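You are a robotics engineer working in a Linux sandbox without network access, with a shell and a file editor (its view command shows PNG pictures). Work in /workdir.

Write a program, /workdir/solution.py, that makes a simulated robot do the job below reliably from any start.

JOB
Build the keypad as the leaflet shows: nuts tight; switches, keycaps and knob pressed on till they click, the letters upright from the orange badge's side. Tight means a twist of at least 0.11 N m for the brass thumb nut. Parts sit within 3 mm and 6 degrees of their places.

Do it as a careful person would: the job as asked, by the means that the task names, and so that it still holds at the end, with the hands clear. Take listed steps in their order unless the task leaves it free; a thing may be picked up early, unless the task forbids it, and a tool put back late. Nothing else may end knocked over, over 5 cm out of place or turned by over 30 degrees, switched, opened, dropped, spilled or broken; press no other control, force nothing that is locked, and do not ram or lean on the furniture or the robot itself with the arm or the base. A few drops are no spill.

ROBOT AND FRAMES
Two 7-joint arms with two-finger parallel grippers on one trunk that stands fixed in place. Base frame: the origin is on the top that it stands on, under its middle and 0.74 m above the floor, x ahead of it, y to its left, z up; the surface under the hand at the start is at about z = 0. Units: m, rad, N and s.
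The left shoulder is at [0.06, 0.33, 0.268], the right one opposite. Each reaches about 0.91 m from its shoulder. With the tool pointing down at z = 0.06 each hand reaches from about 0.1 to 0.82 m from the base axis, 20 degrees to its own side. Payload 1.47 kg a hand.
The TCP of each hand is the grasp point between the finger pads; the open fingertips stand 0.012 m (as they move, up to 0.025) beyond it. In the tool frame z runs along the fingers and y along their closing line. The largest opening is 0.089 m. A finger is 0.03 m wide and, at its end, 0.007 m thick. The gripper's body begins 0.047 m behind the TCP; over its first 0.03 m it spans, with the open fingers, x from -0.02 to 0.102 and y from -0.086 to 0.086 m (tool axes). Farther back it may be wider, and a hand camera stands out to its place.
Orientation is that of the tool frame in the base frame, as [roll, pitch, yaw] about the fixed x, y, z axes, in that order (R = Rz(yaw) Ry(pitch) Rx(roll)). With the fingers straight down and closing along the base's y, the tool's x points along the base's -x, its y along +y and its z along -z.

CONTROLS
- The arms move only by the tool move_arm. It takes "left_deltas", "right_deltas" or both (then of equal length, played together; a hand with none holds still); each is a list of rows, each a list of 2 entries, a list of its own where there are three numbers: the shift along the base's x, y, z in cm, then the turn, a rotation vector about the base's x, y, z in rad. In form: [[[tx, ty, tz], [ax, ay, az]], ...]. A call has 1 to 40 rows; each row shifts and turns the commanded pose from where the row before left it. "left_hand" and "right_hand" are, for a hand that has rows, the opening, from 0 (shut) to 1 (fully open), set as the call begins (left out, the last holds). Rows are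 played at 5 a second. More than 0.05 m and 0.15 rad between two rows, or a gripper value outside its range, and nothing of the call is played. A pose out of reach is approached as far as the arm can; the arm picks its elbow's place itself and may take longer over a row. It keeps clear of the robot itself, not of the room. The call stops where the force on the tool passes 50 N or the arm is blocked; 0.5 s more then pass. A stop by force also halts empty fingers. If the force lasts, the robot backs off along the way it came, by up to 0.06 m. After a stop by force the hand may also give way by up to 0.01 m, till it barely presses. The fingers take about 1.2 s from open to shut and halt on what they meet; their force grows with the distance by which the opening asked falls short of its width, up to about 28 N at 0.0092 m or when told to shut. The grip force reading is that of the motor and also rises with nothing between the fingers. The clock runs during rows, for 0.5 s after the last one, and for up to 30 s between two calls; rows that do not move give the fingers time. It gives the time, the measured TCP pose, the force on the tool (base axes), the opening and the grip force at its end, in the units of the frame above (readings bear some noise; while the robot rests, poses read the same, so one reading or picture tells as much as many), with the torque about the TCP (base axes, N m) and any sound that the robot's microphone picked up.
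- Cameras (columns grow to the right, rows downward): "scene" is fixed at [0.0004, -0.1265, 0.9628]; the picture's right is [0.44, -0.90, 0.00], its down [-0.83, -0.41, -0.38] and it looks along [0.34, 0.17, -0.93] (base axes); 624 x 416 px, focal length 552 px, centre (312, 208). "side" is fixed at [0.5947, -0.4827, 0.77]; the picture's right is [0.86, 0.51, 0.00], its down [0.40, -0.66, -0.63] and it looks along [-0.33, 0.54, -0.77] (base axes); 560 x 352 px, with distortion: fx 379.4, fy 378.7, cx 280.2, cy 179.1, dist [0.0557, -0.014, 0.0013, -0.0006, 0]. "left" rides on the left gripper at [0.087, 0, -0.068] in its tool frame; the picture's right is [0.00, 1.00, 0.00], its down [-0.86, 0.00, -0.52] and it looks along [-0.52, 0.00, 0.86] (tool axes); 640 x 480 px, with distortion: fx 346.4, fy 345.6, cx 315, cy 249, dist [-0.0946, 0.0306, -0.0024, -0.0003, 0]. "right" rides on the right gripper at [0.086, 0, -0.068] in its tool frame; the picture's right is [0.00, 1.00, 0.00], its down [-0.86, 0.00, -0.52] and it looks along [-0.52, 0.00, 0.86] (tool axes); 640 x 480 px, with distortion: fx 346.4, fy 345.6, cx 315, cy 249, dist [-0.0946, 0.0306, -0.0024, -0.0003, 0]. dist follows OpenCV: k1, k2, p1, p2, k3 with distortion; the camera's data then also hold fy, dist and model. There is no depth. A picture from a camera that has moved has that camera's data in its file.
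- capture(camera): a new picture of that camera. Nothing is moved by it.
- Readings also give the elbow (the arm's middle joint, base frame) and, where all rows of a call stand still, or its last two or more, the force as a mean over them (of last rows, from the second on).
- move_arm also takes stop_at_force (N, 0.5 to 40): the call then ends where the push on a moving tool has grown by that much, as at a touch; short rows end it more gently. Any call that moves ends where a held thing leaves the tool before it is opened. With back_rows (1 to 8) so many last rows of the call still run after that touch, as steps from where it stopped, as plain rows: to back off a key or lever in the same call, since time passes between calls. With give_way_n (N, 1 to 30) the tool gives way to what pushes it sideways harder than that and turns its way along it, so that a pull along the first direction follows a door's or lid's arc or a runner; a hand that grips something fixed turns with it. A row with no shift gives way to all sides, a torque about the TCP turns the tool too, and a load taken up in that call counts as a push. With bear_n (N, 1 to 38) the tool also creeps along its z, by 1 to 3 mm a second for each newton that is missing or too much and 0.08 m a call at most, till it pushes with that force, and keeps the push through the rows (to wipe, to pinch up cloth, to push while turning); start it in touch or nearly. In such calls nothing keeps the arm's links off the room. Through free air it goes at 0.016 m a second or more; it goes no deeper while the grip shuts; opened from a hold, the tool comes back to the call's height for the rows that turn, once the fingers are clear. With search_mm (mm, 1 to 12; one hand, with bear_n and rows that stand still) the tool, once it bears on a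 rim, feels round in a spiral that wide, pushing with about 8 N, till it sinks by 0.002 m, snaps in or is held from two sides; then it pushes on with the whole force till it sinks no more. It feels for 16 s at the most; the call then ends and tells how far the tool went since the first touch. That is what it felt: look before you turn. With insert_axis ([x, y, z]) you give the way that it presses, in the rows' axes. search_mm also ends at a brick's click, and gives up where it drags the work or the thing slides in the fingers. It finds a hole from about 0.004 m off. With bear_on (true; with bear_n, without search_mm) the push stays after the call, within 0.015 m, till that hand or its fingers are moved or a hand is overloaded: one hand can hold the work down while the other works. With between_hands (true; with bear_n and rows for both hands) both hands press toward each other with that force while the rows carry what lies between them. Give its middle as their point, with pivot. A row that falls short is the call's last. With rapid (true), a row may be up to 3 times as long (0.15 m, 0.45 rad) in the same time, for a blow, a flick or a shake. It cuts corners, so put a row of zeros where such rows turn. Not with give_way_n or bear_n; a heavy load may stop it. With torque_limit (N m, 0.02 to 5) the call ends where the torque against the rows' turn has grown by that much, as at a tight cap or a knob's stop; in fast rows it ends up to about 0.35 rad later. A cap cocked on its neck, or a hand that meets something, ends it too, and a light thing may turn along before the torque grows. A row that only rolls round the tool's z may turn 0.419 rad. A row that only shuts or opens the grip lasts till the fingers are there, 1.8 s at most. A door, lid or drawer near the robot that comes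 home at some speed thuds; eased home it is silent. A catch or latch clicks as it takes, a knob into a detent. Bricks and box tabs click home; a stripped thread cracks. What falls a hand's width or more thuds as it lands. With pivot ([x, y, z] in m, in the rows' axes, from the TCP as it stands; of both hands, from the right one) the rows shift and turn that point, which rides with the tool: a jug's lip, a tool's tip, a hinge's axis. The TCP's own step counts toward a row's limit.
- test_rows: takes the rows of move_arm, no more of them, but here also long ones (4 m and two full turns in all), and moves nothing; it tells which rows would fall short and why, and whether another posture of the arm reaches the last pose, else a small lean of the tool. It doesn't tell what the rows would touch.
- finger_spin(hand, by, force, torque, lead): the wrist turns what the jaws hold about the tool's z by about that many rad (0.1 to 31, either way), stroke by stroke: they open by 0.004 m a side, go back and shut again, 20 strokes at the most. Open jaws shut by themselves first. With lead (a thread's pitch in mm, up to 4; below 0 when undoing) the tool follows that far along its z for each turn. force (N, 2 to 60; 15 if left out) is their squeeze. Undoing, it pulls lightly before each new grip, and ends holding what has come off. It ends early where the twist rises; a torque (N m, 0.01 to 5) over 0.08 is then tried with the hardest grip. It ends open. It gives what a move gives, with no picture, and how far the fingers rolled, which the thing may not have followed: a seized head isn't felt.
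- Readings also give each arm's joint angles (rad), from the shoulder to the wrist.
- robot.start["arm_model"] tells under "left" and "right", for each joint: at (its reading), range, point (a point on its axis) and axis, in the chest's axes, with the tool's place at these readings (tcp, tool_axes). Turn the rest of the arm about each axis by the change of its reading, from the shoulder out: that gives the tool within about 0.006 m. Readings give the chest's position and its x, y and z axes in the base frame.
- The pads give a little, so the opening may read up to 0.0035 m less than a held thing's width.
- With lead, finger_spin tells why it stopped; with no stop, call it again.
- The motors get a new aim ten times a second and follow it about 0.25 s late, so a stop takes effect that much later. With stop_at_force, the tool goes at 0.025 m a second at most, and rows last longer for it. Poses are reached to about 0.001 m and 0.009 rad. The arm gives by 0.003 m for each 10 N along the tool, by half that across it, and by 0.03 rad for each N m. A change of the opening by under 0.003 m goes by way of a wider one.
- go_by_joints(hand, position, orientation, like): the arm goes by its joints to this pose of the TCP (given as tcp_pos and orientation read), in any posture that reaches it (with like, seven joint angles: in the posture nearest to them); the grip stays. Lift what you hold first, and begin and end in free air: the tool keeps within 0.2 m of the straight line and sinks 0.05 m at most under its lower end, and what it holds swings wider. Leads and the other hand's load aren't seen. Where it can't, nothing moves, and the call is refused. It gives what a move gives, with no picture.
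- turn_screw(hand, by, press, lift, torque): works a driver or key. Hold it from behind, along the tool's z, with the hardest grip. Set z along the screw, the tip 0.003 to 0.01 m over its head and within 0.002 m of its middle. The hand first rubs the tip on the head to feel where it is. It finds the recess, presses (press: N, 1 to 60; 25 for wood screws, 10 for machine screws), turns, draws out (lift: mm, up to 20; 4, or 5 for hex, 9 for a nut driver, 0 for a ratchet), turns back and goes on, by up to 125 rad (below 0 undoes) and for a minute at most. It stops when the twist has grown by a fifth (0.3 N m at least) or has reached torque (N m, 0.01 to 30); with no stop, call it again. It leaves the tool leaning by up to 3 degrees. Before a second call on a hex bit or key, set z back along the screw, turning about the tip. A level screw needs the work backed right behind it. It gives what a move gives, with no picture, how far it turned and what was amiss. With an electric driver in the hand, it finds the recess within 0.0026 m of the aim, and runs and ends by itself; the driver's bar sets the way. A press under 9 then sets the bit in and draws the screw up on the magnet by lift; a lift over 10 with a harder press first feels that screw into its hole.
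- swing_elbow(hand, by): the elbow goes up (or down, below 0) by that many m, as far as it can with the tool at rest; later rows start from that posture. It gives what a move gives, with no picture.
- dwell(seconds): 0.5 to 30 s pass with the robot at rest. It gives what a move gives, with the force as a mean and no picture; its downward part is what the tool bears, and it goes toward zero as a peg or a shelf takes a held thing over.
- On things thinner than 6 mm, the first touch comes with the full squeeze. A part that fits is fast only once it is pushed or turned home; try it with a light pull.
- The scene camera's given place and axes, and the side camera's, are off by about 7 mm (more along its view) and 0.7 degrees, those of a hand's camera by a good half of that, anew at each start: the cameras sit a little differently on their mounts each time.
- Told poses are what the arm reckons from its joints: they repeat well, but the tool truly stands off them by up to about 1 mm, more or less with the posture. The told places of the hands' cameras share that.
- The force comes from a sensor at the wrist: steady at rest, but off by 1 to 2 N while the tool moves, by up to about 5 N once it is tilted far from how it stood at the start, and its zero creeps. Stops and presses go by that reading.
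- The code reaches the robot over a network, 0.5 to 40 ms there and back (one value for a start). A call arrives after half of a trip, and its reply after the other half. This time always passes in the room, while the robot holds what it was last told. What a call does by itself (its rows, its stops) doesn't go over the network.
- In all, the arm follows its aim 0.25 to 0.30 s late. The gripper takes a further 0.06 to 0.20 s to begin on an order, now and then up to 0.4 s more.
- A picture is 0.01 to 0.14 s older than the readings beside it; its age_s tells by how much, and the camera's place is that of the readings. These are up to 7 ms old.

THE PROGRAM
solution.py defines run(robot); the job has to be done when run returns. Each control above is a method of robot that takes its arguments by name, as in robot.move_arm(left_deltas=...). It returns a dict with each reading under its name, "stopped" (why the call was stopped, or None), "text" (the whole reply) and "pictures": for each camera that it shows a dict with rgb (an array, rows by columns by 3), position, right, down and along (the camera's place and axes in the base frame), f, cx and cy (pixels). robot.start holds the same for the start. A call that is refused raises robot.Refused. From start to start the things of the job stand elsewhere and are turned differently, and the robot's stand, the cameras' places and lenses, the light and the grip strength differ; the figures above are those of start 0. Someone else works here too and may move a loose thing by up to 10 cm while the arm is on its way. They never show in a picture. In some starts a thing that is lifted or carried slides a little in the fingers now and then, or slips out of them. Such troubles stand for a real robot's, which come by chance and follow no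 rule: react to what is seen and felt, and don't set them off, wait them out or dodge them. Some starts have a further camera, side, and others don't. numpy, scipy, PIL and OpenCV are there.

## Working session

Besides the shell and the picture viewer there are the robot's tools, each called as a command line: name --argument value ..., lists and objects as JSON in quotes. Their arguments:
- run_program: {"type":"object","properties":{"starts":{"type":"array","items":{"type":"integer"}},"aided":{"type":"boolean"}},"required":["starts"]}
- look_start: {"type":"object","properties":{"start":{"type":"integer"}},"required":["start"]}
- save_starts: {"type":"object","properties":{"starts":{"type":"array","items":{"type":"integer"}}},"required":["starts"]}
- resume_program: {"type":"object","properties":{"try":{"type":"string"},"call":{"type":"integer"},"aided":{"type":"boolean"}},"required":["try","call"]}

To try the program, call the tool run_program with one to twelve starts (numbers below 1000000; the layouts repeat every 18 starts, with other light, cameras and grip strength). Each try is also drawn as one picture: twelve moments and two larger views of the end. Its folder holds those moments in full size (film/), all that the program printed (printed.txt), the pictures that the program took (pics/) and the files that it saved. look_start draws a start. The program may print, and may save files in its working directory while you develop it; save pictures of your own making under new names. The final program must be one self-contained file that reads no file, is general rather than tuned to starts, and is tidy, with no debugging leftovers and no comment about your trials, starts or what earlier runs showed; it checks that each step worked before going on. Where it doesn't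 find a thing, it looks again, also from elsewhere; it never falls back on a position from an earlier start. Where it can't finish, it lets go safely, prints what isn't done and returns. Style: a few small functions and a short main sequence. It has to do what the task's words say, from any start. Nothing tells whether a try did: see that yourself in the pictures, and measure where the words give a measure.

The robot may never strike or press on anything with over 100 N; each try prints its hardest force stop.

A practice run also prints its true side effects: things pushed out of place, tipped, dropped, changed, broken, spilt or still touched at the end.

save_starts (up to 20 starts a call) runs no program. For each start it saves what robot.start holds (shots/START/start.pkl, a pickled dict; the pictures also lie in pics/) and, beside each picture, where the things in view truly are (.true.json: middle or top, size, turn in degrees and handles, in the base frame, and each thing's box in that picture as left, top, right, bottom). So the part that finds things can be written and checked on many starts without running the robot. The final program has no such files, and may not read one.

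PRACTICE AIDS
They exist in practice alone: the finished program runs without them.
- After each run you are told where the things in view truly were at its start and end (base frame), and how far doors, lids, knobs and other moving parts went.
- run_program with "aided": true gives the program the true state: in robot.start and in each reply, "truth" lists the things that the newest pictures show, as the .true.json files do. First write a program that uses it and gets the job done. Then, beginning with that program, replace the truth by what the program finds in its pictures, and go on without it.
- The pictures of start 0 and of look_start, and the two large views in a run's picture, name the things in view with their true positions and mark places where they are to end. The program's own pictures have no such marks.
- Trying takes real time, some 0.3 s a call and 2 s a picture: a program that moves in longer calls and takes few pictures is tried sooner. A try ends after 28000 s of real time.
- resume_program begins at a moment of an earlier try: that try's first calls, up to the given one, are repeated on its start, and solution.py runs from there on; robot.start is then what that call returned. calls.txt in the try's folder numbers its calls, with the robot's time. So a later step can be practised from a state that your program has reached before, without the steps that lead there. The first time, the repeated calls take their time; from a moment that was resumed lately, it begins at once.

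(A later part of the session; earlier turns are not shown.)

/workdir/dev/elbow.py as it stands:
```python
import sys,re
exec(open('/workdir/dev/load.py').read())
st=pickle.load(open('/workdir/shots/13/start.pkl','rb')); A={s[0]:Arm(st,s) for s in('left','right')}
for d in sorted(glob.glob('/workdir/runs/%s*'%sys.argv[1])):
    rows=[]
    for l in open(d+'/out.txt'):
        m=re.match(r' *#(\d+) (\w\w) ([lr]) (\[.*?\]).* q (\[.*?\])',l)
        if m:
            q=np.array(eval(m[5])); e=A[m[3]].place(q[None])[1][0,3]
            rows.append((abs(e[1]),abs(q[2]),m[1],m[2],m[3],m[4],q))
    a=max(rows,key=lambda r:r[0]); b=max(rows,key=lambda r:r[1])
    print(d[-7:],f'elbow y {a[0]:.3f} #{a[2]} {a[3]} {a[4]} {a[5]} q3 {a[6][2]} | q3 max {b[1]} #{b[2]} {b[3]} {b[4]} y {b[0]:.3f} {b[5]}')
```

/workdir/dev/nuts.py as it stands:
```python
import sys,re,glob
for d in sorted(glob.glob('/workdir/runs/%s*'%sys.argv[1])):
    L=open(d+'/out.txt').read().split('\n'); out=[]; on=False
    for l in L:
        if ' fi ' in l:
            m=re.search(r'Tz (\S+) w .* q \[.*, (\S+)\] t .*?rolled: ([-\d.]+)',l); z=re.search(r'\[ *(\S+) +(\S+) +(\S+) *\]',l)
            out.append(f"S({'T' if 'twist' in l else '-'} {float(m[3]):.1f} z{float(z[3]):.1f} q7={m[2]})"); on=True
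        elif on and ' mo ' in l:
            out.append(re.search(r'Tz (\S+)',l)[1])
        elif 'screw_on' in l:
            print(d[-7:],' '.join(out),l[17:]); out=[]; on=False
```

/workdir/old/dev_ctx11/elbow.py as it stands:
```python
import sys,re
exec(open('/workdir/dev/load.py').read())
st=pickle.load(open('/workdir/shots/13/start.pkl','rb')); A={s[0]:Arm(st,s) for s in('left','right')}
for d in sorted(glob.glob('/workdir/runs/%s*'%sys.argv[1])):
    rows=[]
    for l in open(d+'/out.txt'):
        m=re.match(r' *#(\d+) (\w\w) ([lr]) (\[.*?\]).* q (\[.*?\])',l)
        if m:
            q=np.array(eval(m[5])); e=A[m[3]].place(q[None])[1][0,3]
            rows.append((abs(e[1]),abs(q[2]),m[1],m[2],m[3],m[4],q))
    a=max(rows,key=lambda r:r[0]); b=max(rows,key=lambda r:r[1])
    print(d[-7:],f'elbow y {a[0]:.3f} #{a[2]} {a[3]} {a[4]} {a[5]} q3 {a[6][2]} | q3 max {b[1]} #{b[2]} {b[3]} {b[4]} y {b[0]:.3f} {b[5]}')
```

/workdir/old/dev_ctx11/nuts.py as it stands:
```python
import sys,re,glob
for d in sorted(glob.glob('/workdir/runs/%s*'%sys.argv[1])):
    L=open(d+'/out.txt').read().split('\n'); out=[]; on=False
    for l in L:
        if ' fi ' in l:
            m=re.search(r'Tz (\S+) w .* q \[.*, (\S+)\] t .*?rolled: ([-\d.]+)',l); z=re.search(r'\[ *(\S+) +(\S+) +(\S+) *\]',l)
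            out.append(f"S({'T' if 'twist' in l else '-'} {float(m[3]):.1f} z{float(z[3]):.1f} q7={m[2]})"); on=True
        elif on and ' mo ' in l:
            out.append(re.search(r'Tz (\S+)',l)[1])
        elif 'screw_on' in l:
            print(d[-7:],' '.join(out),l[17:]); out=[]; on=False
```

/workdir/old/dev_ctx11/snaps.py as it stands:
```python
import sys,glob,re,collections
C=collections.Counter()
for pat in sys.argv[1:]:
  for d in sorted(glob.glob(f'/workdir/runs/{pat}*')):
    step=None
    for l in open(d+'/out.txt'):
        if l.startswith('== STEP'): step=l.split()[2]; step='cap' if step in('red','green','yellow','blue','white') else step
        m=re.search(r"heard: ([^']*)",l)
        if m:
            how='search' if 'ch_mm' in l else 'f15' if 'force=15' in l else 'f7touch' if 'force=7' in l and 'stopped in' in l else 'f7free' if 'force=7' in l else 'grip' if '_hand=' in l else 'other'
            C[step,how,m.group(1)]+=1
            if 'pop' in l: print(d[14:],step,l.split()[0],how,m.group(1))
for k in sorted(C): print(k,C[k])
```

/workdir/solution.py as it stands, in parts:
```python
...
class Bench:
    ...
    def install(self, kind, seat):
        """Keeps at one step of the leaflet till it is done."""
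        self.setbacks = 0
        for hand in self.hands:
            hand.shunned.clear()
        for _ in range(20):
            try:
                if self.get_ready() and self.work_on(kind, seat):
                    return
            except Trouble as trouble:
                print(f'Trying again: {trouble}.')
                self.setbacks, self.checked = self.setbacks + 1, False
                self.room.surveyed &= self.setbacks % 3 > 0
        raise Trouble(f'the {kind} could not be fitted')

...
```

View /workdir/runs/039_start165/film.png

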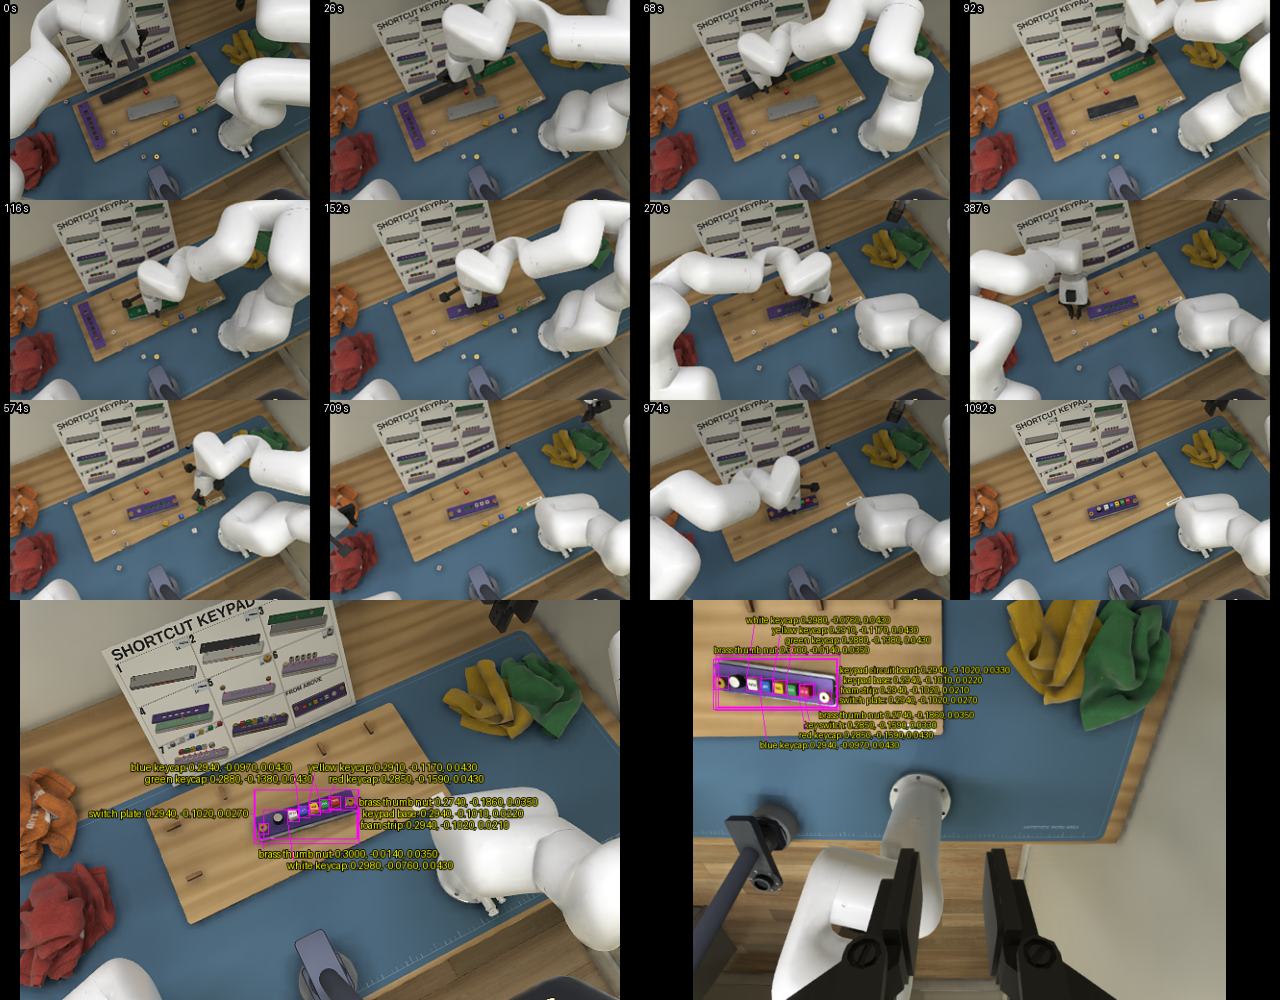

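run_program --starts '[181,184,185,186,188,190,191,193,194,195,196,197]'

```text
start 181: the program ran to its end; ended at 1185 s after 576 calls; force stops 0; side effects: none; picture: runs/041_start181/film.png
truly, at the start (base frame, m): keypad base middle [0.271, -0.022, 0.022], turned -159.0 degrees; foam strip middle [0.413, 0.12, 0.019], turned -90.0 degrees; keypad circuit board middle [0.413, -0.1, 0.027], turned -90.0 degrees; switch plate middle [0.335, 0.288, 0.02], turned 0.0 degrees; brass thumb nut middle [0.147, 0.194, 0.006], turned 110.0 degrees; brass thumb nut middle [0.235, 0.215, 0.014], turned 73.0 degrees; key switch middle [0.18, 0.274, 0.007], turned 159.0 degrees; key switch middle [0.135, 0.081, 0.008], turned -162.0 degrees; key switch middle [0.151, 0.352, 0.008], turned 106.0 degrees; key switch middle [0.255, -0.3, 0.008], turned 19.0 degrees; key switch middle [0.324, -0.159, 0.016], turned 18.0 degrees; red keycap middle [0.193, -0.157, 0.011], turned 125.0 degrees; green keycap middle [0.259, 0.077, 0.014], turned -16.0 degrees; yellow keycap middle [0.132, -0.19, 0.006], turned -134.0 degrees; blue keycap middle [0.256, -0.212, 0.014], turned -123.0 degrees; white keycap middle [0.294, -0.294, 0.006], turned 95.0 degrees
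truly, at the end (base frame, m): keypad base middle [0.33, 0.0, 0.022], turned -90.0 degrees; foam strip middle [0.33, 0.0, 0.021], turned -90.0 degrees; keypad circuit board middle [0.331, 0.0, 0.033], turned -90.0 degrees; switch plate middle [0.331, 0.0, 0.027], turned -90.0 degrees; brass thumb nut middle [0.337, -0.087, 0.035], turned 138.0 degrees; brass thumb nut middle [0.338, 0.087, 0.035], turned 98.0 degrees; key switch middle [0.331, 0.016, 0.033], turned 179.0 degrees; key switch middle [0.331, 0.058, 0.033], turned -90.0 degrees; key switch middle [0.33, -0.026, 0.033], turned 180.0 degrees; key switch middle [0.331, -0.005, 0.033], turned -90.0 degrees; key switch middle [0.331, 0.037, 0.033], turned 90.0 degrees; red keycap middle [0.331, 0.058, 0.043], turned -91.0 degrees; green keycap middle [0.331, 0.037, 0.043], turned -91.0 degrees; yellow keycap middle [0.331, 0.016, 0.043], turned -90.0 degrees; blue keycap middle [0.331, -0.005, 0.043], turned -90.0 degrees; white keycap middle [0.33, -0.026, 0.043], turned -91.0 degrees

start 184: the program ran to its end; ended at 1512 s after 718 calls; force stops 0; side effects: none; picture: runs/041_start184/film.png
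truly, at the start (base frame, m): keypad base middle [0.315, 0.0, 0.022], turned -90.0 degrees; foam strip middle [0.413, 0.07, 0.019], turned -90.0 degrees; keypad circuit board middle [0.413, -0.15, 0.027], turned -90.0 degrees; switch plate middle [0.335, 0.238, 0.02], turned 0.0 degrees; brass thumb nut middle [0.22, 0.297, 0.006], turned -108.0 degrees; brass thumb nut middle [0.127, -0.11, 0.006], turned 77.0 degrees; key switch middle [0.319, 0.191, 0.016], turned -125.0 degrees; key switch middle [0.184, -0.157, 0.008], turned -104.0 degrees; key switch middle [0.176, 0.126, 0.008], turned 19.0 degrees; key switch middle [0.129, -0.192, 0.008], turned 20.0 degrees; key switch middle [0.148, -0.233, 0.008], turned -63.0 degrees; red keycap middle [0.26, -0.317, 0.006], turned 102.0 degrees; green keycap middle [0.13, -0.149, 0.006], turned -35.0 degrees; yellow keycap middle [0.278, -0.209, 0.014], turned 51.0 degrees; blue keycap middle [0.429, -0.334, 0.006], turned -99.0 degrees; white keycap middle [0.295, -0.254, 0.014], turned 165.0 degrees
truly, at the end (base frame, m): keypad base middle [0.313, 0.008, 0.022], turned -91.0 degrees; foam strip middle [0.313, 0.007, 0.021], turned -91.0 degrees; keypad circuit board middle [0.314, 0.007, 0.033], turned -91.0 degrees; switch plate middle [0.314, 0.008, 0.027], turned -91.0 degrees; brass thumb nut middle [0.322, 0.095, 0.035], turned -87.0 degrees; brass thumb nut middle [0.319, -0.079, 0.035], turned 107.0 degrees; key switch middle [0.315, 0.066, 0.033], turned 179.0 degrees; key switch middle [0.314, 0.024, 0.033], turned 0.0 degrees; key switch middle [0.314, 0.045, 0.033], turned 179.0 degrees; key switch middle [0.314, 0.003, 0.033], turned -90.0 degrees; key switch middle [0.314, -0.018, 0.033],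 turned -91.0 degrees; red keycap middle [0.315, 0.066, 0.043], turned -92.0 degrees; green keycap middle [0.314, 0.045, 0.043], turned -91.0 degrees; yellow keycap middle [0.314, 0.024, 0.043], turned -90.0 degrees; blue keycap middle [0.314, 0.003, 0.043], turned -91.0 degrees; white keycap middle [0.314, -0.018, 0.043], turned -91.0 degrees

start 185: the program ran to its end; ended at 1255 s after 594 calls; force stops 0; side effects: none; picture: runs/041_start185/film.png
truly, at the start (base frame, m): keypad base middle [0.1, -0.155, 0.018], turned 113.0 degrees; foam strip middle [0.363, -0.03, 0.019], turned -90.0 degrees; keypad circuit board middle [0.291, -0.338, 0.018], turned 3.0 degrees; switch plate middle [0.285, 0.138, 0.02], turned 0.0 degrees; brass thumb nut middle [0.088, -0.024, 0.006], turned 95.0 degrees; brass thumb nut middle [0.262, -0.015, 0.014], turned -74.0 degrees; key switch middle [0.142, 0.052, 0.012], turned 137.0 degrees; key switch middle [0.282, 0.19, 0.008], turned 69.0 degrees; key switch middle [0.302, -0.194, 0.016], turned -106.0 degrees; key switch middle [0.102, 0.058, 0.008], turned 39.0 degrees; key switch middle [0.266, -0.052, 0.016], turned -59.0 degrees; red keycap middle [0.149, -0.451, 0.006], turned 23.0 degrees; green keycap middle [0.243, -0.09, 0.014], turned 43.0 degrees; yellow keycap middle [0.281, -0.371, 0.014], turned -19.0 degrees; blue keycap middle [0.221, 0.001, 0.014], turned 159.0 degrees; white keycap middle [0.269, -0.141, 0.014], turned -149.0 degrees
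truly, at the end (base frame, m): keypad base middle [0.3, -0.009, 0.022], turned 90.0 degrees; foam strip middle [0.3, -0.009, 0.021], turned 90.0 degrees; keypad circuit board middle [0.3, -0.009, 0.033], turned 90.0 degrees; switch plate middle [0.3, -0.009, 0.027], turned 90.0 degrees; brass thumb nut middle [0.293, 0.078, 0.035], turned 121.0 degrees; brass thumb nut middle [0.293, -0.096, 0.035], turned 147.0 degrees; key switch middle [0.3, -0.025, 0.033], turned -90.0 degrees; key switch middle [0.3, -0.004, 0.033], turned 180.0 degrees; key switch middle [0.3, -0.067, 0.033], turned 180.0 degrees; key switch middle [0.3, 0.017, 0.033], turned -90.0 degrees; key switch middle [0.3, -0.046, 0.033], turned 180.0 degrees; red keycap middle [0.3, -0.067, 0.043], turned 90.0 degrees; green keycap middle [0.3, -0.046, 0.043], turned 89.0 degrees; yellow keycap middle [0.3, -0.025, 0.043], turned 90.0 degrees; blue keycap middle [0.3, -0.004, 0.043], turned 90.0 degrees; white keycap middle [0.3, 0.017, 0.043], turned 90.0 degrees

start 186: the program ran to its end; ended at 1112 s after 519 calls; force stops 0; side effects: none; picture: runs/041_start186/film.png
truly, at the start (base frame, m): keypad base middle [0.315, -0.05, 0.022], turned -90.0 degrees; foam strip middle [0.413, 0.02, 0.019], turned -90.0 degrees; keypad circuit board middle [0.281, -0.336, 0.017], turned -40.0 degrees; switch plate middle [0.335, 0.188, 0.02], turned 0.0 degrees; brass thumb nut middle [0.195, 0.242, 0.006], turned -123.0 degrees; brass thumb nut middle [0.172, -0.054, 0.006], turned -144.0 degrees; key switch middle [0.271, 0.074, 0.016], turned 144.0 degrees; key switch middle [0.138, 0.03, 0.008], turned -9.0 degrees; key switch middle [0.077, 0.093, 0.008], turned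 -139.0 degrees; key switch middle [0.213, -0.191, 0.016], turned 98.0 degrees; key switch middle [0.189, -0.103, 0.008], turned 19.0 degrees; red keycap middle [0.291, -0.216, 0.014], turned -25.0 degrees; green keycap middle [0.366, -0.119, 0.014], turned -173.0 degrees; yellow keycap middle [0.376, -0.166, 0.014], turned -104.0 degrees; blue keycap middle [0.123, -0.034, 0.006], turned -104.0 degrees; white keycap middle [0.232, -0.112, 0.014], turned -171.0 degrees
truly, at the end (base frame, m): keypad base middle [0.314, -0.046, 0.022], turned -90.0 degrees; foam strip middle [0.314, -0.047, 0.021], turned -90.0 degrees; keypad circuit board middle [0.314, -0.046, 0.033], turned -90.0 degrees; switch plate middle [0.314, -0.046, 0.027], turned -90.0 degrees; brass thumb nut middle [0.321, -0.133, 0.035], turned -109.0 degrees; brass thumb nut middle [0.32, 0.041, 0.035], turned -133.0 degrees; key switch middle [0.314, 0.012, 0.033], turned 90.0 degrees; key switch middle [0.314, -0.03, 0.033], turned -90.0 degrees; key switch middle [0.314, -0.072, 0.033], turned -90.0 degrees; key switch middle [0.314, -0.051, 0.033], turned -90.0 degrees; key switch middle [0.314, -0.009, 0.033], turned 1.0 degrees; red keycap middle [0.314, 0.012, 0.043], turned -90.0 degrees; green keycap middle [0.314, -0.009, 0.043], turned -90.0 degrees; yellow keycap middle [0.314, -0.03, 0.043], turned -90.0 degrees; blue keycap middle [0.314, -0.051, 0.043], turned -90.0 degrees; white keycap middle [0.314, -0.072, 0.043], turned -90.0 degrees

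start 188: the program ran to its end; ended at 1151 s after 550 calls; force stops 0; side effects: none; picture: runs/041_start188/film.png
truly, at the start (base frame, m): keypad base middle [0.265, 0.0, 0.022], turned -90.0 degrees; foam strip middle [0.363, 0.07, 0.019], turned -90.0 degrees; keypad circuit board middle [0.363, -0.15, 0.027], turned -90.0 degrees; switch plate middle [0.285, 0.238, 0.02], turned 0.0 degrees; brass thumb nut middle [0.319, -0.018, 0.014], turned -88.0 degrees; brass thumb nut middle [0.183, -0.069, 0.014], turned 7.0 degrees; key switch middle [0.139, -0.038, 0.009], turned 49.0 degrees; key switch middle [0.051, -0.161, 0.008], turned -48.0 degrees; key switch middle [0.106, 0.001, 0.008], turned -48.0 degrees; key switch middle [0.19, -0.134, 0.016], turned 132.0 degrees; key switch middle [0.135, 0.164, 0.007], turned 92.0 degrees; red keycap middle [0.202, 0.075, 0.014], turned 16.0 degrees; green keycap middle [0.161, -0.244, 0.014], turned -163.0 degrees; yellow keycap middle [0.074, -0.2, 0.006], turned 134.0 degrees; blue keycap middle [0.305, -0.141, 0.014], turned 30.0 degrees; white keycap middle [0.109, 0.052, 0.006], turned 126.0 degrees
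truly, at the end (base frame, m): keypad base middle [0.263, 0.002, 0.022], turned -89.0 degrees; foam strip middle [0.263, 0.002, 0.021], turned -89.0 degrees; keypad circuit board middle [0.263, 0.002, 0.033], turned -89.0 degrees; switch plate middle [0.263, 0.001, 0.027], turned -89.0 degrees; brass thumb nut middle [0.269, 0.089, 0.035], turned -90.0 degrees; brass thumb nut middle [0.272, -0.085, 0.035], turned 33.0 degrees; key switch middle [0.262, 0.059, 0.033], turned 1.0 degrees; key switch middle [0.264, -0.025, 0.033], turned 91.0 degrees; key switch middle [0.262, 0.038, 0.033], turned 1.0 degrees; key switch middle [0.263, 0.017, 0.033], turned 1.0 degrees; key switch middle [0.263, -0.004, 0.033], turned -179.0 degrees; red keycap middle [0.262, 0.059, 0.043], turned -89.0 degrees; green keycap middle [0.262, 0.038, 0.043], turned -89.0 degrees; yellow keycap middle [0.263, 0.017, 0.043], turned -89.0 degrees; blue keycap middle [0.264, -0.004, 0.043], turned -88.0 degrees; white keycap middle [0.264, -0.025, 0.043], turned -88.0 degrees

start 190: the program ran to its end; ended at 1137 s after 537 calls; force stops 0; side effects: none; picture: runs/041_start190/film.png
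truly, at the start (base frame, m): keypad base middle [0.271, -0.024, 0.021], turned 12.0 degrees; foam strip middle [0.413, -0.03, 0.019], turned -90.0 degrees; keypad circuit board middle [0.234, -0.373, 0.018], turned -145.0 degrees; switch plate middle [0.335, 0.138, 0.02], turned 0.0 degrees; brass thumb nut middle [0.176, 0.161, 0.006], turned -74.0 degrees; brass thumb nut middle [0.067, 0.081, 0.006], turned -78.0 degrees; key switch middle [0.36, 0.191, 0.009], turned 63.0 degrees; key switch middle [0.213, -0.218, 0.016], turned 174.0 degrees; key switch middle [0.409, 0.275, 0.008], turned 40.0 degrees; key switch middle [0.178, 0.086, 0.007], turned 172.0 degrees; key switch middle [0.09, -0.021, 0.008], turned -172.0 degrees; red keycap middle [0.217, -0.437, 0.006], turned 111.0 degrees; green keycap middle [0.463, -0.437, 0.006], turned 38.0 degrees; yellow keycap middle [0.336, -0.151, 0.014], turned -120.0 degrees; blue keycap middle [0.365, -0.277, 0.014], turned -175.0 degrees; white keycap middle [0.14, -0.01, 0.006], turned -158.0 degrees
truly, at the end (base frame, m): keypad base middle [0.298, -0.01, 0.022], turned -60.0 degrees; foam strip middle [0.298, -0.01, 0.021], turned -60.0 degrees; keypad circuit board middle [0.299, -0.01, 0.033], turned -60.0 degrees; switch plate middle [0.299, -0.01, 0.027], turned -60.0 degrees; brass thumb nut middle [0.261, 0.069, 0.035], turned -55.0 degrees; brass thumb nut middle [0.348, -0.082, 0.035], turned -61.0 degrees; key switch middle [0.28, 0.022, 0.033], turned 30.0 degrees; key switch middle [0.301, -0.014, 0.033], turned 30.0 degrees; key switch middle [0.312, -0.032, 0.033], turned 120.0 degrees; key switch middle [0.27, 0.041, 0.033], turned 121.0 degrees; key switch middle [0.291, 0.004, 0.033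], turned 30.0 degrees; red keycap middle [0.27, 0.041, 0.043], turned -60.0 degrees; green keycap middle [0.28, 0.022, 0.043], turned -60.0 degrees; yellow keycap middle [0.291, 0.004, 0.043], turned -60.0 degrees; blue keycap middle [0.301, -0.014, 0.043], turned -60.0 degrees; white keycap middle [0.312, -0.032, 0.043], turned -60.0 degrees

start 191: the program ran to its end; ended at 1180 s after 568 calls; force stops 0; side effects: none; picture: runs/041_start191/film.png
truly, at the start (base frame, m): keypad base middle [0.296, -0.101, 0.022], turned 88.0 degrees; foam strip middle [0.413, 0.02, 0.019], turned -90.0 degrees; keypad circuit board middle [0.38, -0.248, 0.023], turned -92.0 degrees; switch plate middle [0.335, 0.188, 0.02], turned 0.0 degrees; brass thumb nut middle [0.363, -0.081, 0.014], turned -14.0 degrees; brass thumb nut middle [0.101, -0.021, 0.006], turned 79.0 degrees; key switch middle [0.231, -0.16, 0.016], turned 36.0 degrees; key switch middle [0.223, 0.0, 0.016], turned 92.0 degrees; key switch middle [0.179, 0.045, 0.007], turned -1.0 degrees; key switch middle [0.212, -0.255, 0.016], turned 162.0 degrees; key switch middle [0.154, -0.011, 0.008], turned 124.0 degrees; red keycap middle [0.34, -0.344, 0.006], turned -126.0 degrees; green keycap middle [0.166, -0.132, 0.006], turned 19.0 degrees; yellow keycap middle [0.233, -0.292, 0.014], turned 137.0 degrees; blue keycap middle [0.29, -0.32, 0.014], turned 137.0 degrees; white keycap middle [0.125, -0.142, 0.006], turned -28.0 degrees
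truly, at the end (base frame, m): keypad base middle [0.296, -0.1, 0.022], turned 88.0 degrees; foam strip middle [0.296, -0.101, 0.021], turned 88.0 degrees; keypad circuit board middle [0.296, -0.101, 0.033], turned 88.0 degrees; switch plate middle [0.296, -0.1, 0.027], turned 88.0 degrees; brass thumb nut middle [0.286, -0.187, 0.035], turned -12.0 degrees; brass thumb nut middle [0.291, -0.013, 0.035], turned 86.0 degrees; key switch middle [0.294, -0.158, 0.033], turned 88.0 degrees; key switch middle [0.295, -0.137, 0.033], turned -1.0 degrees; key switch middle [0.296, -0.074, 0.033], turned -2.0 degrees; key switch middle [0.295, -0.116, 0.033], turned 88.0 degrees; key switch middle [0.296, -0.095, 0.033], turned 88.0 degrees; red keycap middle [0.294, -0.158, 0.043], turned 88.0 degrees; green keycap middle [0.295, -0.137, 0.043], turned 88.0 degrees; yellow keycap middle [0.295, -0.116, 0.043], turned 88.0 degrees; blue keycap middle [0.296, -0.095, 0.043], turned 88.0 degrees; white keycap middle [0.296, -0.074, 0.043], turned 88.0 degrees

start 193: the program ran to its end; ended at 1122 s after 527 calls; force stops 0; side effects: none; picture: runs/041_start193/film.png
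truly, at the start (base frame, m): keypad base middle [0.143, 0.033, 0.014], turned -86.0 degrees; foam strip middle [0.413, 0.07, 0.019], turned -90.0 degrees; keypad circuit board middle [0.412, -0.267, 0.02], turned -89.0 degrees; switch plate middle [0.335, 0.238, 0.02], turned 0.0 degrees; brass thumb nut middle [0.293, 0.102, 0.014], turned -138.0 degrees; brass thumb nut middle [0.277, 0.334, 0.006], turned 134.0 degrees; key switch middle [0.222, -0.026, 0.016], turned -127.0 degrees; key switch middle [0.35, -0.117, 0.016], turned 129.0 degrees; key switch middle [0.224, 0.026, 0.016], turned -101.0 degrees; key switch middle [0.3, 0.191, 0.016], turned 17.0 degrees; key switch middle [0.138, -0.106, 0.008], turned 104.0 degrees; red keycap middle [0.363, 0.041, 0.014], turned 63.0 degrees; green keycap middle [0.363, 0.122, 0.014], turned 128.0 degrees; yellow keycap middle [0.483, -0.239, 0.006], turned 77.0 degrees; blue keycap middle [0.25, -0.309, 0.006], turned -28.0 degrees; white keycap middle [0.341, -0.046, 0.014], turned 75.0 degrees
truly, at the end (base frame, m): keypad base middle [0.28, -0.042, 0.022], turned -90.0 degrees; foam strip middle [0.279, -0.042, 0.021], turned -90.0 degrees; keypad circuit board middle [0.28, -0.042, 0.033], turned -90.0 degrees; switch plate middle [0.28, -0.043, 0.027], turned -90.0 degrees; brass thumb nut middle [0.287, 0.045, 0.035], turned -136.0 degrees; brass thumb nut middle [0.287, -0.129, 0.035], turned 135.0 degrees; key switch middle [0.28, -0.006, 0.033], turned -180.0 degrees; key switch middle [0.28, -0.027, 0.033], turned -90.0 degrees; key switch middle [0.28, 0.015, 0.033], turned -90.0 degrees; key switch middle [0.28, -0.069, 0.033], turned 90.0 degrees; key switch middle [0.28, -0.048, 0.033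], turned 90.0 degrees; red keycap middle [0.28, 0.015, 0.043], turned -90.0 degrees; green keycap middle [0.28, -0.006, 0.043], turned -90.0 degrees; yellow keycap middle [0.28, -0.027, 0.043], turned -90.0 degrees; blue keycap middle [0.28, -0.048, 0.043], turned -90.0 degrees; white keycap middle [0.28, -0.069, 0.043], turned -90.0 degrees

start 194: the program ran to its end; ended at 1242 s after 543 calls; force stops 0; side effects: none; picture: runs/041_start194/film.png
truly, at the start (base frame, m): keypad base middle [0.265, -0.132, 0.022], turned -91.0 degrees; foam strip middle [0.363, 0.07, 0.019], turned -90.0 degrees; keypad circuit board middle [0.363, -0.15, 0.027], turned -90.0 degrees; switch plate middle [0.285, 0.238, 0.02], turned 0.0 degrees; brass thumb nut middle [0.162, 0.26, 0.014], turned 170.0 degrees; brass thumb nut middle [0.054, 0.172, 0.006], turned 11.0 degrees; key switch middle [0.213, -0.057, 0.016], turned -180.0 degrees; key switch middle [0.256, 0.151, 0.016], turned 100.0 degrees; key switch middle [0.111, -0.042, 0.008], turned -101.0 degrees; key switch middle [0.117, 0.012, 0.008], turned -60.0 degrees; key switch middle [0.173, 0.195, 0.016], turned 18.0 degrees; red keycap middle [0.107, -0.102, 0.006], turned 30.0 degrees; green keycap middle [0.303, 0.086, 0.014], turned -84.0 degrees; yellow keycap middle [0.439, -0.288, 0.006], turned -139.0 degrees; blue keycap middle [0.179, -0.215, 0.014], turned -114.0 degrees; white keycap middle [0.268, -0.327, 0.006], turned 36.0 degrees
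truly, at the end (base frame, m): keypad base middle [0.264, -0.131, 0.022], turned -90.0 degrees; foam strip middle [0.264, -0.131, 0.021], turned -90.0 degrees; keypad circuit board middle [0.265, -0.131, 0.033], turned -90.0 degrees; switch plate middle [0.265, -0.131, 0.027], turned -90.0 degrees; brass thumb nut middle [0.271, -0.218, 0.035], turned 176.0 degrees; brass thumb nut middle [0.272, -0.044, 0.035], turned 37.0 degrees; key switch middle [0.265, -0.073, 0.033], turned 180.0 degrees; key switch middle [0.265, -0.136, 0.033], turned 180.0 degrees; key switch middle [0.265, -0.094, 0.033], turned 179.0 degrees; key switch middle [0.265, -0.115, 0.033], turned -90.0 degrees; key switch middle [0.264, -0.157, 0.033], turned 179.0 degrees; red keycap middle [0.265, -0.073, 0.043], turned -91.0 degrees; green keycap middle [0.265, -0.094, 0.043], turned -90.0 degrees; yellow keycap middle [0.265, -0.115, 0.043], turned -90.0 degrees; blue keycap middle [0.265, -0.136, 0.043], turned -91.0 degrees; white keycap middle [0.264, -0.157, 0.043], turned -91.0 degrees

start 195: the program ran to its end; ended at 1332 s after 526 calls; force stops 0; side effects: none; picture: runs/041_start195/film.png
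truly, at the start (base frame, m): keypad base middle [0.315, 0.0, 0.022], turned -90.0 degrees; foam strip middle [0.413, 0.07, 0.019], turned -90.0 degrees; keypad circuit board middle [0.333, -0.19, 0.023], turned -1.0 degrees; switch plate middle [0.335, 0.238, 0.02], turned 0.0 degrees; brass thumb nut middle [0.157, -0.143, 0.006], turned 116.0 degrees; brass thumb nut middle [0.109, 0.154, 0.006], turned 111.0 degrees; key switch middle [0.366, -0.084, 0.016], turned 135.0 degrees; key switch middle [0.248, -0.128, 0.016], turned 49.0 degrees; key switch middle [0.284, -0.124, 0.016], turned -157.0 degrees; key switch middle [0.438, -0.051, 0.016], turned 59.0 degrees; key switch middle [0.393, -0.257, 0.016], turned 21.0 degrees; red keycap middle [0.124, 0.063, 0.006], turned -40.0 degrees; green keycap middle [0.194, 0.079, 0.012], turned -149.0 degrees; yellow keycap middle [0.242, 0.029, 0.014], turned -54.0 degrees; blue keycap middle [0.186, -0.083, 0.006], turned 168.0 degrees; white keycap middle [0.321, -0.285, 0.012], turned -34.0 degrees
truly, at the end (base frame, m): keypad base middle [0.315, 0.001, 0.022], turned -91.0 degrees; foam strip middle [0.314, 0.001, 0.021], turned -91.0 degrees; keypad circuit board middle [0.315, 0.001, 0.033], turned -91.0 degrees; switch plate middle [0.314, 0.001, 0.027], turned -91.0 degrees; brass thumb nut middle [0.32, -0.086, 0.035], turned 114.0 degrees; brass thumb nut middle [0.323, 0.087, 0.035], turned 111.0 degrees; key switch middle [0.315, 0.059, 0.033], turned 179.0 degrees; key switch middle [0.314, -0.004, 0.033], turned -91.0 degrees; key switch middle [0.315, 0.017, 0.033], turned -91.0 degrees; key switch middle [0.315, 0.038, 0.033], turned -90.0 degrees; key switch middle [0.314, -0.025, 0.033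], turned -91.0 degrees; red keycap middle [0.315, 0.059, 0.043], turned -91.0 degrees; green keycap middle [0.315, 0.038, 0.043], turned -90.0 degrees; yellow keycap middle [0.315, 0.017, 0.043], turned -91.0 degrees; blue keycap middle [0.314, -0.004, 0.043], turned -91.0 degrees; white keycap middle [0.314, -0.025, 0.043], turned -91.0 degrees

start 196: the program ran to its end; ended at 1096 s after 546 calls; force stops 0; side effects: none; picture: runs/041_start196/film.png
truly, at the start (base frame, m): keypad base middle [0.315, -0.05, 0.022], turned -90.0 degrees; foam strip middle [0.413, 0.02, 0.019], turned -90.0 degrees; keypad circuit board middle [0.413, -0.2, 0.027], turned -90.0 degrees; switch plate middle [0.335, 0.188, 0.02], turned 0.0 degrees; brass thumb nut middle [0.115, -0.012, 0.006], turned 108.0 degrees; brass thumb nut middle [0.22, 0.283, 0.006], turned -96.0 degrees; key switch middle [0.258, -0.009, 0.016], turned 19.0 degrees; key switch middle [0.122, -0.155, 0.008], turned -94.0 degrees; key switch middle [0.352, -0.297, 0.016], turned 163.0 degrees; key switch middle [0.368, -0.043, 0.016], turned 30.0 degrees; key switch middle [0.178, -0.326, 0.007], turned -48.0 degrees; red keycap middle [0.14, -0.236, 0.006], turned 66.0 degrees; green keycap middle [0.201, -0.183, 0.014], turned -54.0 degrees; yellow keycap middle [0.431, -0.366, 0.006], turned 72.0 degrees; blue keycap middle [0.187, -0.085, 0.006], turned 44.0 degrees; white keycap middle [0.241, -0.224, 0.014], turned -141.0 degrees
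truly, at the end (base frame, m): keypad base middle [0.315, -0.05, 0.022], turned -91.0 degrees; foam strip middle [0.316, -0.05, 0.021], turned -91.0 degrees; keypad circuit board middle [0.315, -0.05, 0.033], turned -91.0 degrees; switch plate middle [0.316, -0.05, 0.027], turned -91.0 degrees; brass thumb nut middle [0.323, 0.036, 0.035], turned 129.0 degrees; brass thumb nut middle [0.321, -0.138, 0.035], turned -77.0 degrees; key switch middle [0.316, 0.008, 0.033], turned -1.0 degrees; key switch middle [0.316, -0.034, 0.033], turned 89.0 degrees; key switch middle [0.316, -0.055, 0.033], turned 89.0 degrees; key switch middle [0.316, -0.013, 0.033], turned -1.0 degrees; key switch middle [0.315, -0.076, 0.033], turned -91.0 degrees; red keycap middle [0.316, 0.008, 0.043], turned -90.0 degrees; green keycap middle [0.316, -0.013, 0.043], turned -91.0 degrees; yellow keycap middle [0.316, -0.034, 0.043], turned -91.0 degrees; blue keycap middle [0.316, -0.055, 0.043], turned -91.0 degrees; white keycap middle [0.315, -0.076, 0.043], turned -92.0 degrees

start 197: the program ran to its end; ended at 1169 s after 553 calls; force stops 0; side effects: none; picture: runs/041_start197/film.png
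truly, at the start (base frame, m): keypad base middle [0.265, 0.0, 0.022], turned -90.0 degrees; foam strip middle [0.363, 0.07, 0.019], turned -90.0 degrees; keypad circuit board middle [0.344, -0.134, 0.026], turned -90.0 degrees; switch plate middle [0.285, 0.238, 0.02], turned 0.0 degrees; brass thumb nut middle [0.156, 0.357, 0.006], turned 138.0 degrees; brass thumb nut middle [0.122, -0.007, 0.006], turned 6.0 degrees; key switch middle [0.21, 0.157, 0.016], turned -94.0 degrees; key switch middle [0.212, -0.056, 0.016], turned -173.0 degrees; key switch middle [0.169, -0.26, 0.016], turned -18.0 degrees; key switch middle [0.102, -0.095, 0.008], turned 60.0 degrees; key switch middle [0.446, -0.236, 0.008], turned 67.0 degrees; red keycap middle [0.356, -0.356, 0.006], turned 57.0 degrees; green keycap middle [0.207, 0.042, 0.014], turned 49.0 degrees; yellow keycap middle [0.06, -0.117, 0.006], turned -41.0 degrees; blue keycap middle [0.144, 0.123, 0.012], turned -122.0 degrees; white keycap middle [0.391, -0.311, 0.006], turned -71.0 degrees
truly, at the end (base frame, m): keypad base middle [0.263, 0.001, 0.022], turned -91.0 degrees; foam strip middle [0.263, 0.002, 0.021], turned -91.0 degrees; keypad circuit board middle [0.263, 0.002, 0.033], turned -91.0 degrees; switch plate middle [0.263, 0.002, 0.027], turned -91.0 degrees; brass thumb nut middle [0.269, -0.086, 0.035], turned -169.0 degrees; brass thumb nut middle [0.272, 0.088, 0.035], turned 14.0 degrees; key switch middle [0.264, 0.06, 0.033], turned -91.0 degrees; key switch middle [0.264, 0.039, 0.033], turned 179.0 degrees; key switch middle [0.263, -0.003, 0.033], turned -91.0 degrees; key switch middle [0.264, 0.018, 0.033], turned 89.0 degrees; key switch middle [0.263, -0.024, 0.033],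 turned -91.0 degrees; red keycap middle [0.264, 0.06, 0.043], turned -91.0 degrees; green keycap middle [0.264, 0.039, 0.043], turned -91.0 degrees; yellow keycap middle [0.264, 0.018, 0.043], turned -91.0 degrees; blue keycap middle [0.263, -0.003, 0.043], turned -91.0 degrees; white keycap middle [0.263, -0.024, 0.043], turned -92.0 degrees
```

```bash
cd /workdir; cp solution.py old/solution_041_spy.py; python3 dev/nuts.py 041 | cut -c1-190; for d in runs/041*; do echo $d $(grep -E "Trying|Stopped|built|Trace" $d/out.txt | sed 's/Trying again: //' | tr '\n' ' ') $(grep -c SHIFT $d/out.txt); done; python3 dev/elbow.py 041; python3 dev/snaps.py 041 | tail -15
```

```text
tart181 S(- 18.2 z61.3 q7=3.06) 0.0 S(- 15.7 z57.5 q7=3.06) 0.0 S(T 3.4 z56.6 q7=-0.19) 0.0 0.0 0.04 0.14 0.13 0.07 0.05 0.08 0.14 gap 10.0 -> -0.2 True
tart181 S(- 21.1 z58.0 q7=2.49) 0.0 S(T 15.9 z57.8 q7=-0.05) 0.0 0.01 0.0 0.11 0.11 0.05 0.02 0.12 0.15 gap 10.4 -> 1.3 True
tart184 S(- 19.0 z59.2 q7=-2.64) 0.0 S(- 15.7 z56.5 q7=-2.65) 0.01 S(T 2.3 z56.7 q7=-1.25) 0.01 0.01 0.03 0.13 0.16 0.17 gap 9.9 -> -0.4 True
tart184 S(- 21.1 z61.2 q7=-2.92) 0.0 S(- 15.7 z58.0 q7=-2.9) 0.0 S(T 0.5 z56.6 q7=0.43) 0.01 0.0 0.02 0.16 gap 10.1 -> 0.4 True
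tart185 S(- 18.2 z60.2 q7=2.6) 0.0 S(- 15.9 z59.9 q7=2.76) -0.01 S(T 5.4 z59.4 q7=1.22) -0.02 -0.02 -0.02 0.16 gap 10.1 -> 2.2 True
tart185 S(- 15.9 z59.8 q7=2.82) -0.01 S(- 15.7 z58.3 q7=2.81) -0.02 S(T 5.4 z58.3 q7=1.56) -0.02 -0.02 0.0 0.17 gap 9.7 -> 0.7 True
tart186 S(- 21.1 z56.7 q7=-2.41) 0.01 S(T 15.9 z57.6 q7=-1.82) 0.0 0.01 0.03 0.24 gap 10.0 -> 0.3 True
tart186 S(- 16.9 z60.9 q7=-2.88) 0.0 S(- 15.7 z59.2 q7=-2.85) 0.01 S(T 5.0 z56.3 q7=-0.01) 0.0 0.0 -0.01 0.11 0.16 gap 9.7 -> 0.4 True
tart188 S(- 20.6 z59.5 q7=-3.06) 0.0 S(- 15.7 z57.6 q7=-3.06) 0.0 S(T 1.1 z57.3 q7=-1.61) 0.01 0.0 0.01 0.16 gap 10.2 -> -0.1 True
tart188 S(- 21.1 z59.7 q7=-2.8) 0.0 S(- 15.9 z57.8 q7=-2.93) 0.01 S(T 0.3 z58.0 q7=-0.58) 0.01 0.01 0.0 0.14 0.19 gap 8.9 -> 1.0 True
tart190 S(- 19.0 z59.6 q7=2.89) 0.0 S(- 15.5 z58.1 q7=2.75) 0.0 S(T 2.3 z57.6 q7=1.59) 0.0 0.0 0.01 0.19 gap 9.9 -> 0.2 True
tart190 S(- 18.7 z60.4 q7=2.67) 0.0 S(- 15.7 z57.3 q7=2.67) 0.0 S(T 2.4 z57.5 q7=1.84) 0.0 0.0 0.04 0.21 gap 9.6 -> 0.4 True
tart191 S(- 19.0 z59.8 q7=3.0) 0.01 S(- 15.5 z58.3 q7=2.84) -0.01 S(T 2.3 z57.5 q7=1.47) 0.01 0.01 0.04 0.16 0.15 0.09 0.07 0.04 0.06 gap 9.6 -> -0.1 True
tart191 S(- 19.5 z59.9 q7=2.76) -0.01 S(- 15.5 z57.5 q7=2.58) 0.0 S(T 1.9 z56.8 q7=0.88) 0.0 0.0 -0.02 0.13 0.12 0.14 0.17 gap 9.6 -> 0.5 True
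tart193 S(- 16.1 z59.3 q7=-2.58) 0.01 S(- 15.7 z59.3 q7=-2.61) -0.01 S(T 5.4 z55.7 q7=-0.88) -0.01 -0.01 0.0 0.12 0.18 gap 10.7 -> -0.2 True
tart193 S(- 20.8 z57.3 q7=-2.93) -0.01 S(- 15.7 z57.9 q7=-2.92) 0.0 S(T 0.5 z56.0 q7=0.11) 0.02 0.0 0.0 0.14 0.19 gap 9.8 -> 0.7 True
tart194 S(- 19.0 z59.2 q7=-2.61) 0.0 S(T 18.2 z59.7 q7=-1.3) 0.0 0.0 0.05 0.1 0.04 0.04 0.04 0.07 0.15 gap 9.6 -> 0.0 True
tart194 S(- 21.1 z59.4 q7=-2.22) 0.01 S(- 16.4 z58.0 q7=-2.88) 0.02 S(- 3.2 z57.0 q7=-3.08) 0.0 S(- 7.0 z55.9 q7=-1.04) 0.0 S(T 0.0 z57.6 q7=-1.15) -0.01 0.0 0.01 0.09 0.08 0.02 0.02 0.11 0.
tart195 S(- 20.8 z59.2 q7=3.06) 0.0 S(- 15.7 z58.5 q7=3.06) 0.0 S(- 9.4 z57.4 q7=3.06) 0.0 S(- 7.9 z58.5 q7=1.52) 0.0 S(- 7.0 z58.4 q7=2.42) 0.0 S(T 0.0 z57.4 q7=2.49) 0.0 0.01 0.01 0.08 -0.
tart195 S(- 20.1 z58.9 q7=-2.9) 0.02 S(T 17.5 z58.9 q7=-0.87) 0.03 0.03 0.05 0.12 0.06 0.05 0.04 0.13 0.15 S(- 5.9 z57.2 q7=-1.25) 0.02 S(T 0.0 z55.8 q7=-1.34) 0.03 0.03 0.05 0.12 0.11 0.04 
tart196 S(- 21.1 z58.8 q7=-2.44) 0.0 S(- 15.9 z58.9 q7=-2.64) -0.01 S(T 0.0 z57.2 q7=0.19) 0.0 0.0 0.0 0.1 0.13 0.18 gap 9.8 -> 0.3 True
tart196 S(- 21.1 z60.8 q7=-2.35) 0.0 S(T 15.4 z58.3 q7=-1.87) 0.0 0.0 0.0 0.14 0.14 0.12 0.08 0.04 0.06 gap 9.8 -> 0.5 True
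tart197 S(- 17.1 z59.2 q7=-2.69) 0.0 S(- 15.7 z57.0 q7=-2.68) 0.0 S(T 4.0 z56.8 q7=0.04) 0.0 0.0 -0.03 0.12 0.11 0.13 0.05 0.0 0.1 gap 9.6 -> 0.5 True
tart197 S(- 18.2 z61.3 q7=-2.97) -0.01 S(- 15.7 z58.6 q7=-2.94) 0.0 S(T 3.6 z57.9 q7=-0.59) 0.0 0.0 0.01 0.13 0.1 0.06 0.0 0.07 0.12 gap 10.6 -> 0.6 True
runs/041_start181 the switch is not where it was seen. the switch came loose again. The keypad is built. 6
runs/041_start184 the plate has slipped out of the fingers. the plate had to be pushed clear. the plate had to be pushed clear. the plate had to be pushed clear. the plate had to be pushed clear. the switch is not where it was seen. the part is stuck. The keypad is built. 9
runs/041_start185 the green is not where it was seen. The keypad is built. 8
runs/041_start186 the nut is not where it was seen. the switch is not where it was seen. The keypad is built. 3
runs/041_start188 The keypad is built. 7
runs/041_start190 The keypad is built. 6
runs/041_start191 the white is not where it was seen. The keypad is built. 7
runs/041_start193 the circuit does not go into its place. The keypad is built. 1
runs/041_start194 The keypad is built. 6
runs/041_start195 The keypad is built. 4
runs/041_start196 The keypad is built. 7
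runs/041_start197 the fingers do not get down to the circuit. The keypad is built. 6
tart181 elbow y 0.439 #15 go l [229.2  99.5 269.9] q3 0.03 | q3 max 0.9 #150 mo r y 0.147 [336.6  86.8  58.9]
tart184 elbow y 0.455 #242 go r [197.1 -87.2 270. ] q3 0.04 | q3 max 1.0 #363 fi l y 0.279 [318.7 -78.6  58. ]
tart185 elbow y 0.487 #32 go r [ 140.2 -131.2  100.4] q3 0.03 | q3 max 0.64 #222 fi r y 0.299 [292.4 -96.7  59.9]
tart186 elbow y 0.454 #270 go r [ 175.7 -107.4   78.4] q3 0.03 | q3 max 1.06 #135 mo l y 0.282 [319.7  38.9 106.2]
tart188 elbow y 0.489 #387 go r [ 182.5 -243.7  151.2] q3 0.0 | q3 max 1.25 #135 mo l y 0.392 [268.3  88.1  57.6]
tart190 elbow y 0.439 #30 go r [229.5 -99.6 270.2] q3 0.03 | q3 max 0.31 #196 fi r y 0.291 [347.9 -82.4  57.5]
tart191 elbow y 0.455 #472 go l [222.3 101.7 269.9] q3 -0.03 | q3 max 0.84 #125 fi r y 0.279 [ 285.4 -186.3   59.8]
tart193 elbow y 0.439 #30 go r [229.9 -99.5 269.6] q3 0.03 | q3 max 1.02 #243 fi l y 0.252 [ 285.8 -128.2   57.9]
tart194 elbow y 0.485 #506 go r [ 179.4 -251.4  149.8] q3 0.01 | q3 max 1.63 #205 mo l y 0.204 [ 270.6 -217.3   57.2]
tart195 elbow y 0.440 #158 go r [ 136.4 -129.7   54.3] q3 0.05 | q3 max 1.13 #135 fi r y 0.123 [324.9  87.6  57.4]
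tart196 elbow y 0.453 #364 go r [ 139.9 -232.8   70.1] q3 0.02 | q3 max 0.98 #209 mo l y 0.250 [ 321.6 -136.3  108.4]
tart197 elbow y 0.480 #305 go r [ 169.4 -236.7   97.1] q3 0.02 | q3 max 1.08 #221 fi l y 0.273 [269.7 -87.2  58.6]
041_start181 switch #327 grip pop
041_start184 cap #596 other pop
('cap', 'f7touch', 'snap') 3
('cap', 'other', 'pop') 1
('cap', 'search', 'snap') 58
('knob', 'f7touch', 'snap') 4
('knob', 'search', 'snap') 8
('switch', 'f15', 'snap') 1
('switch', 'f7touch', 'snap') 53
('switch', 'grip', 'pop') 1
('switch', 'grip', 'snap') 1
('switch', 'other', 'snap') 1
('switch', 'search', 'snap') 5
```

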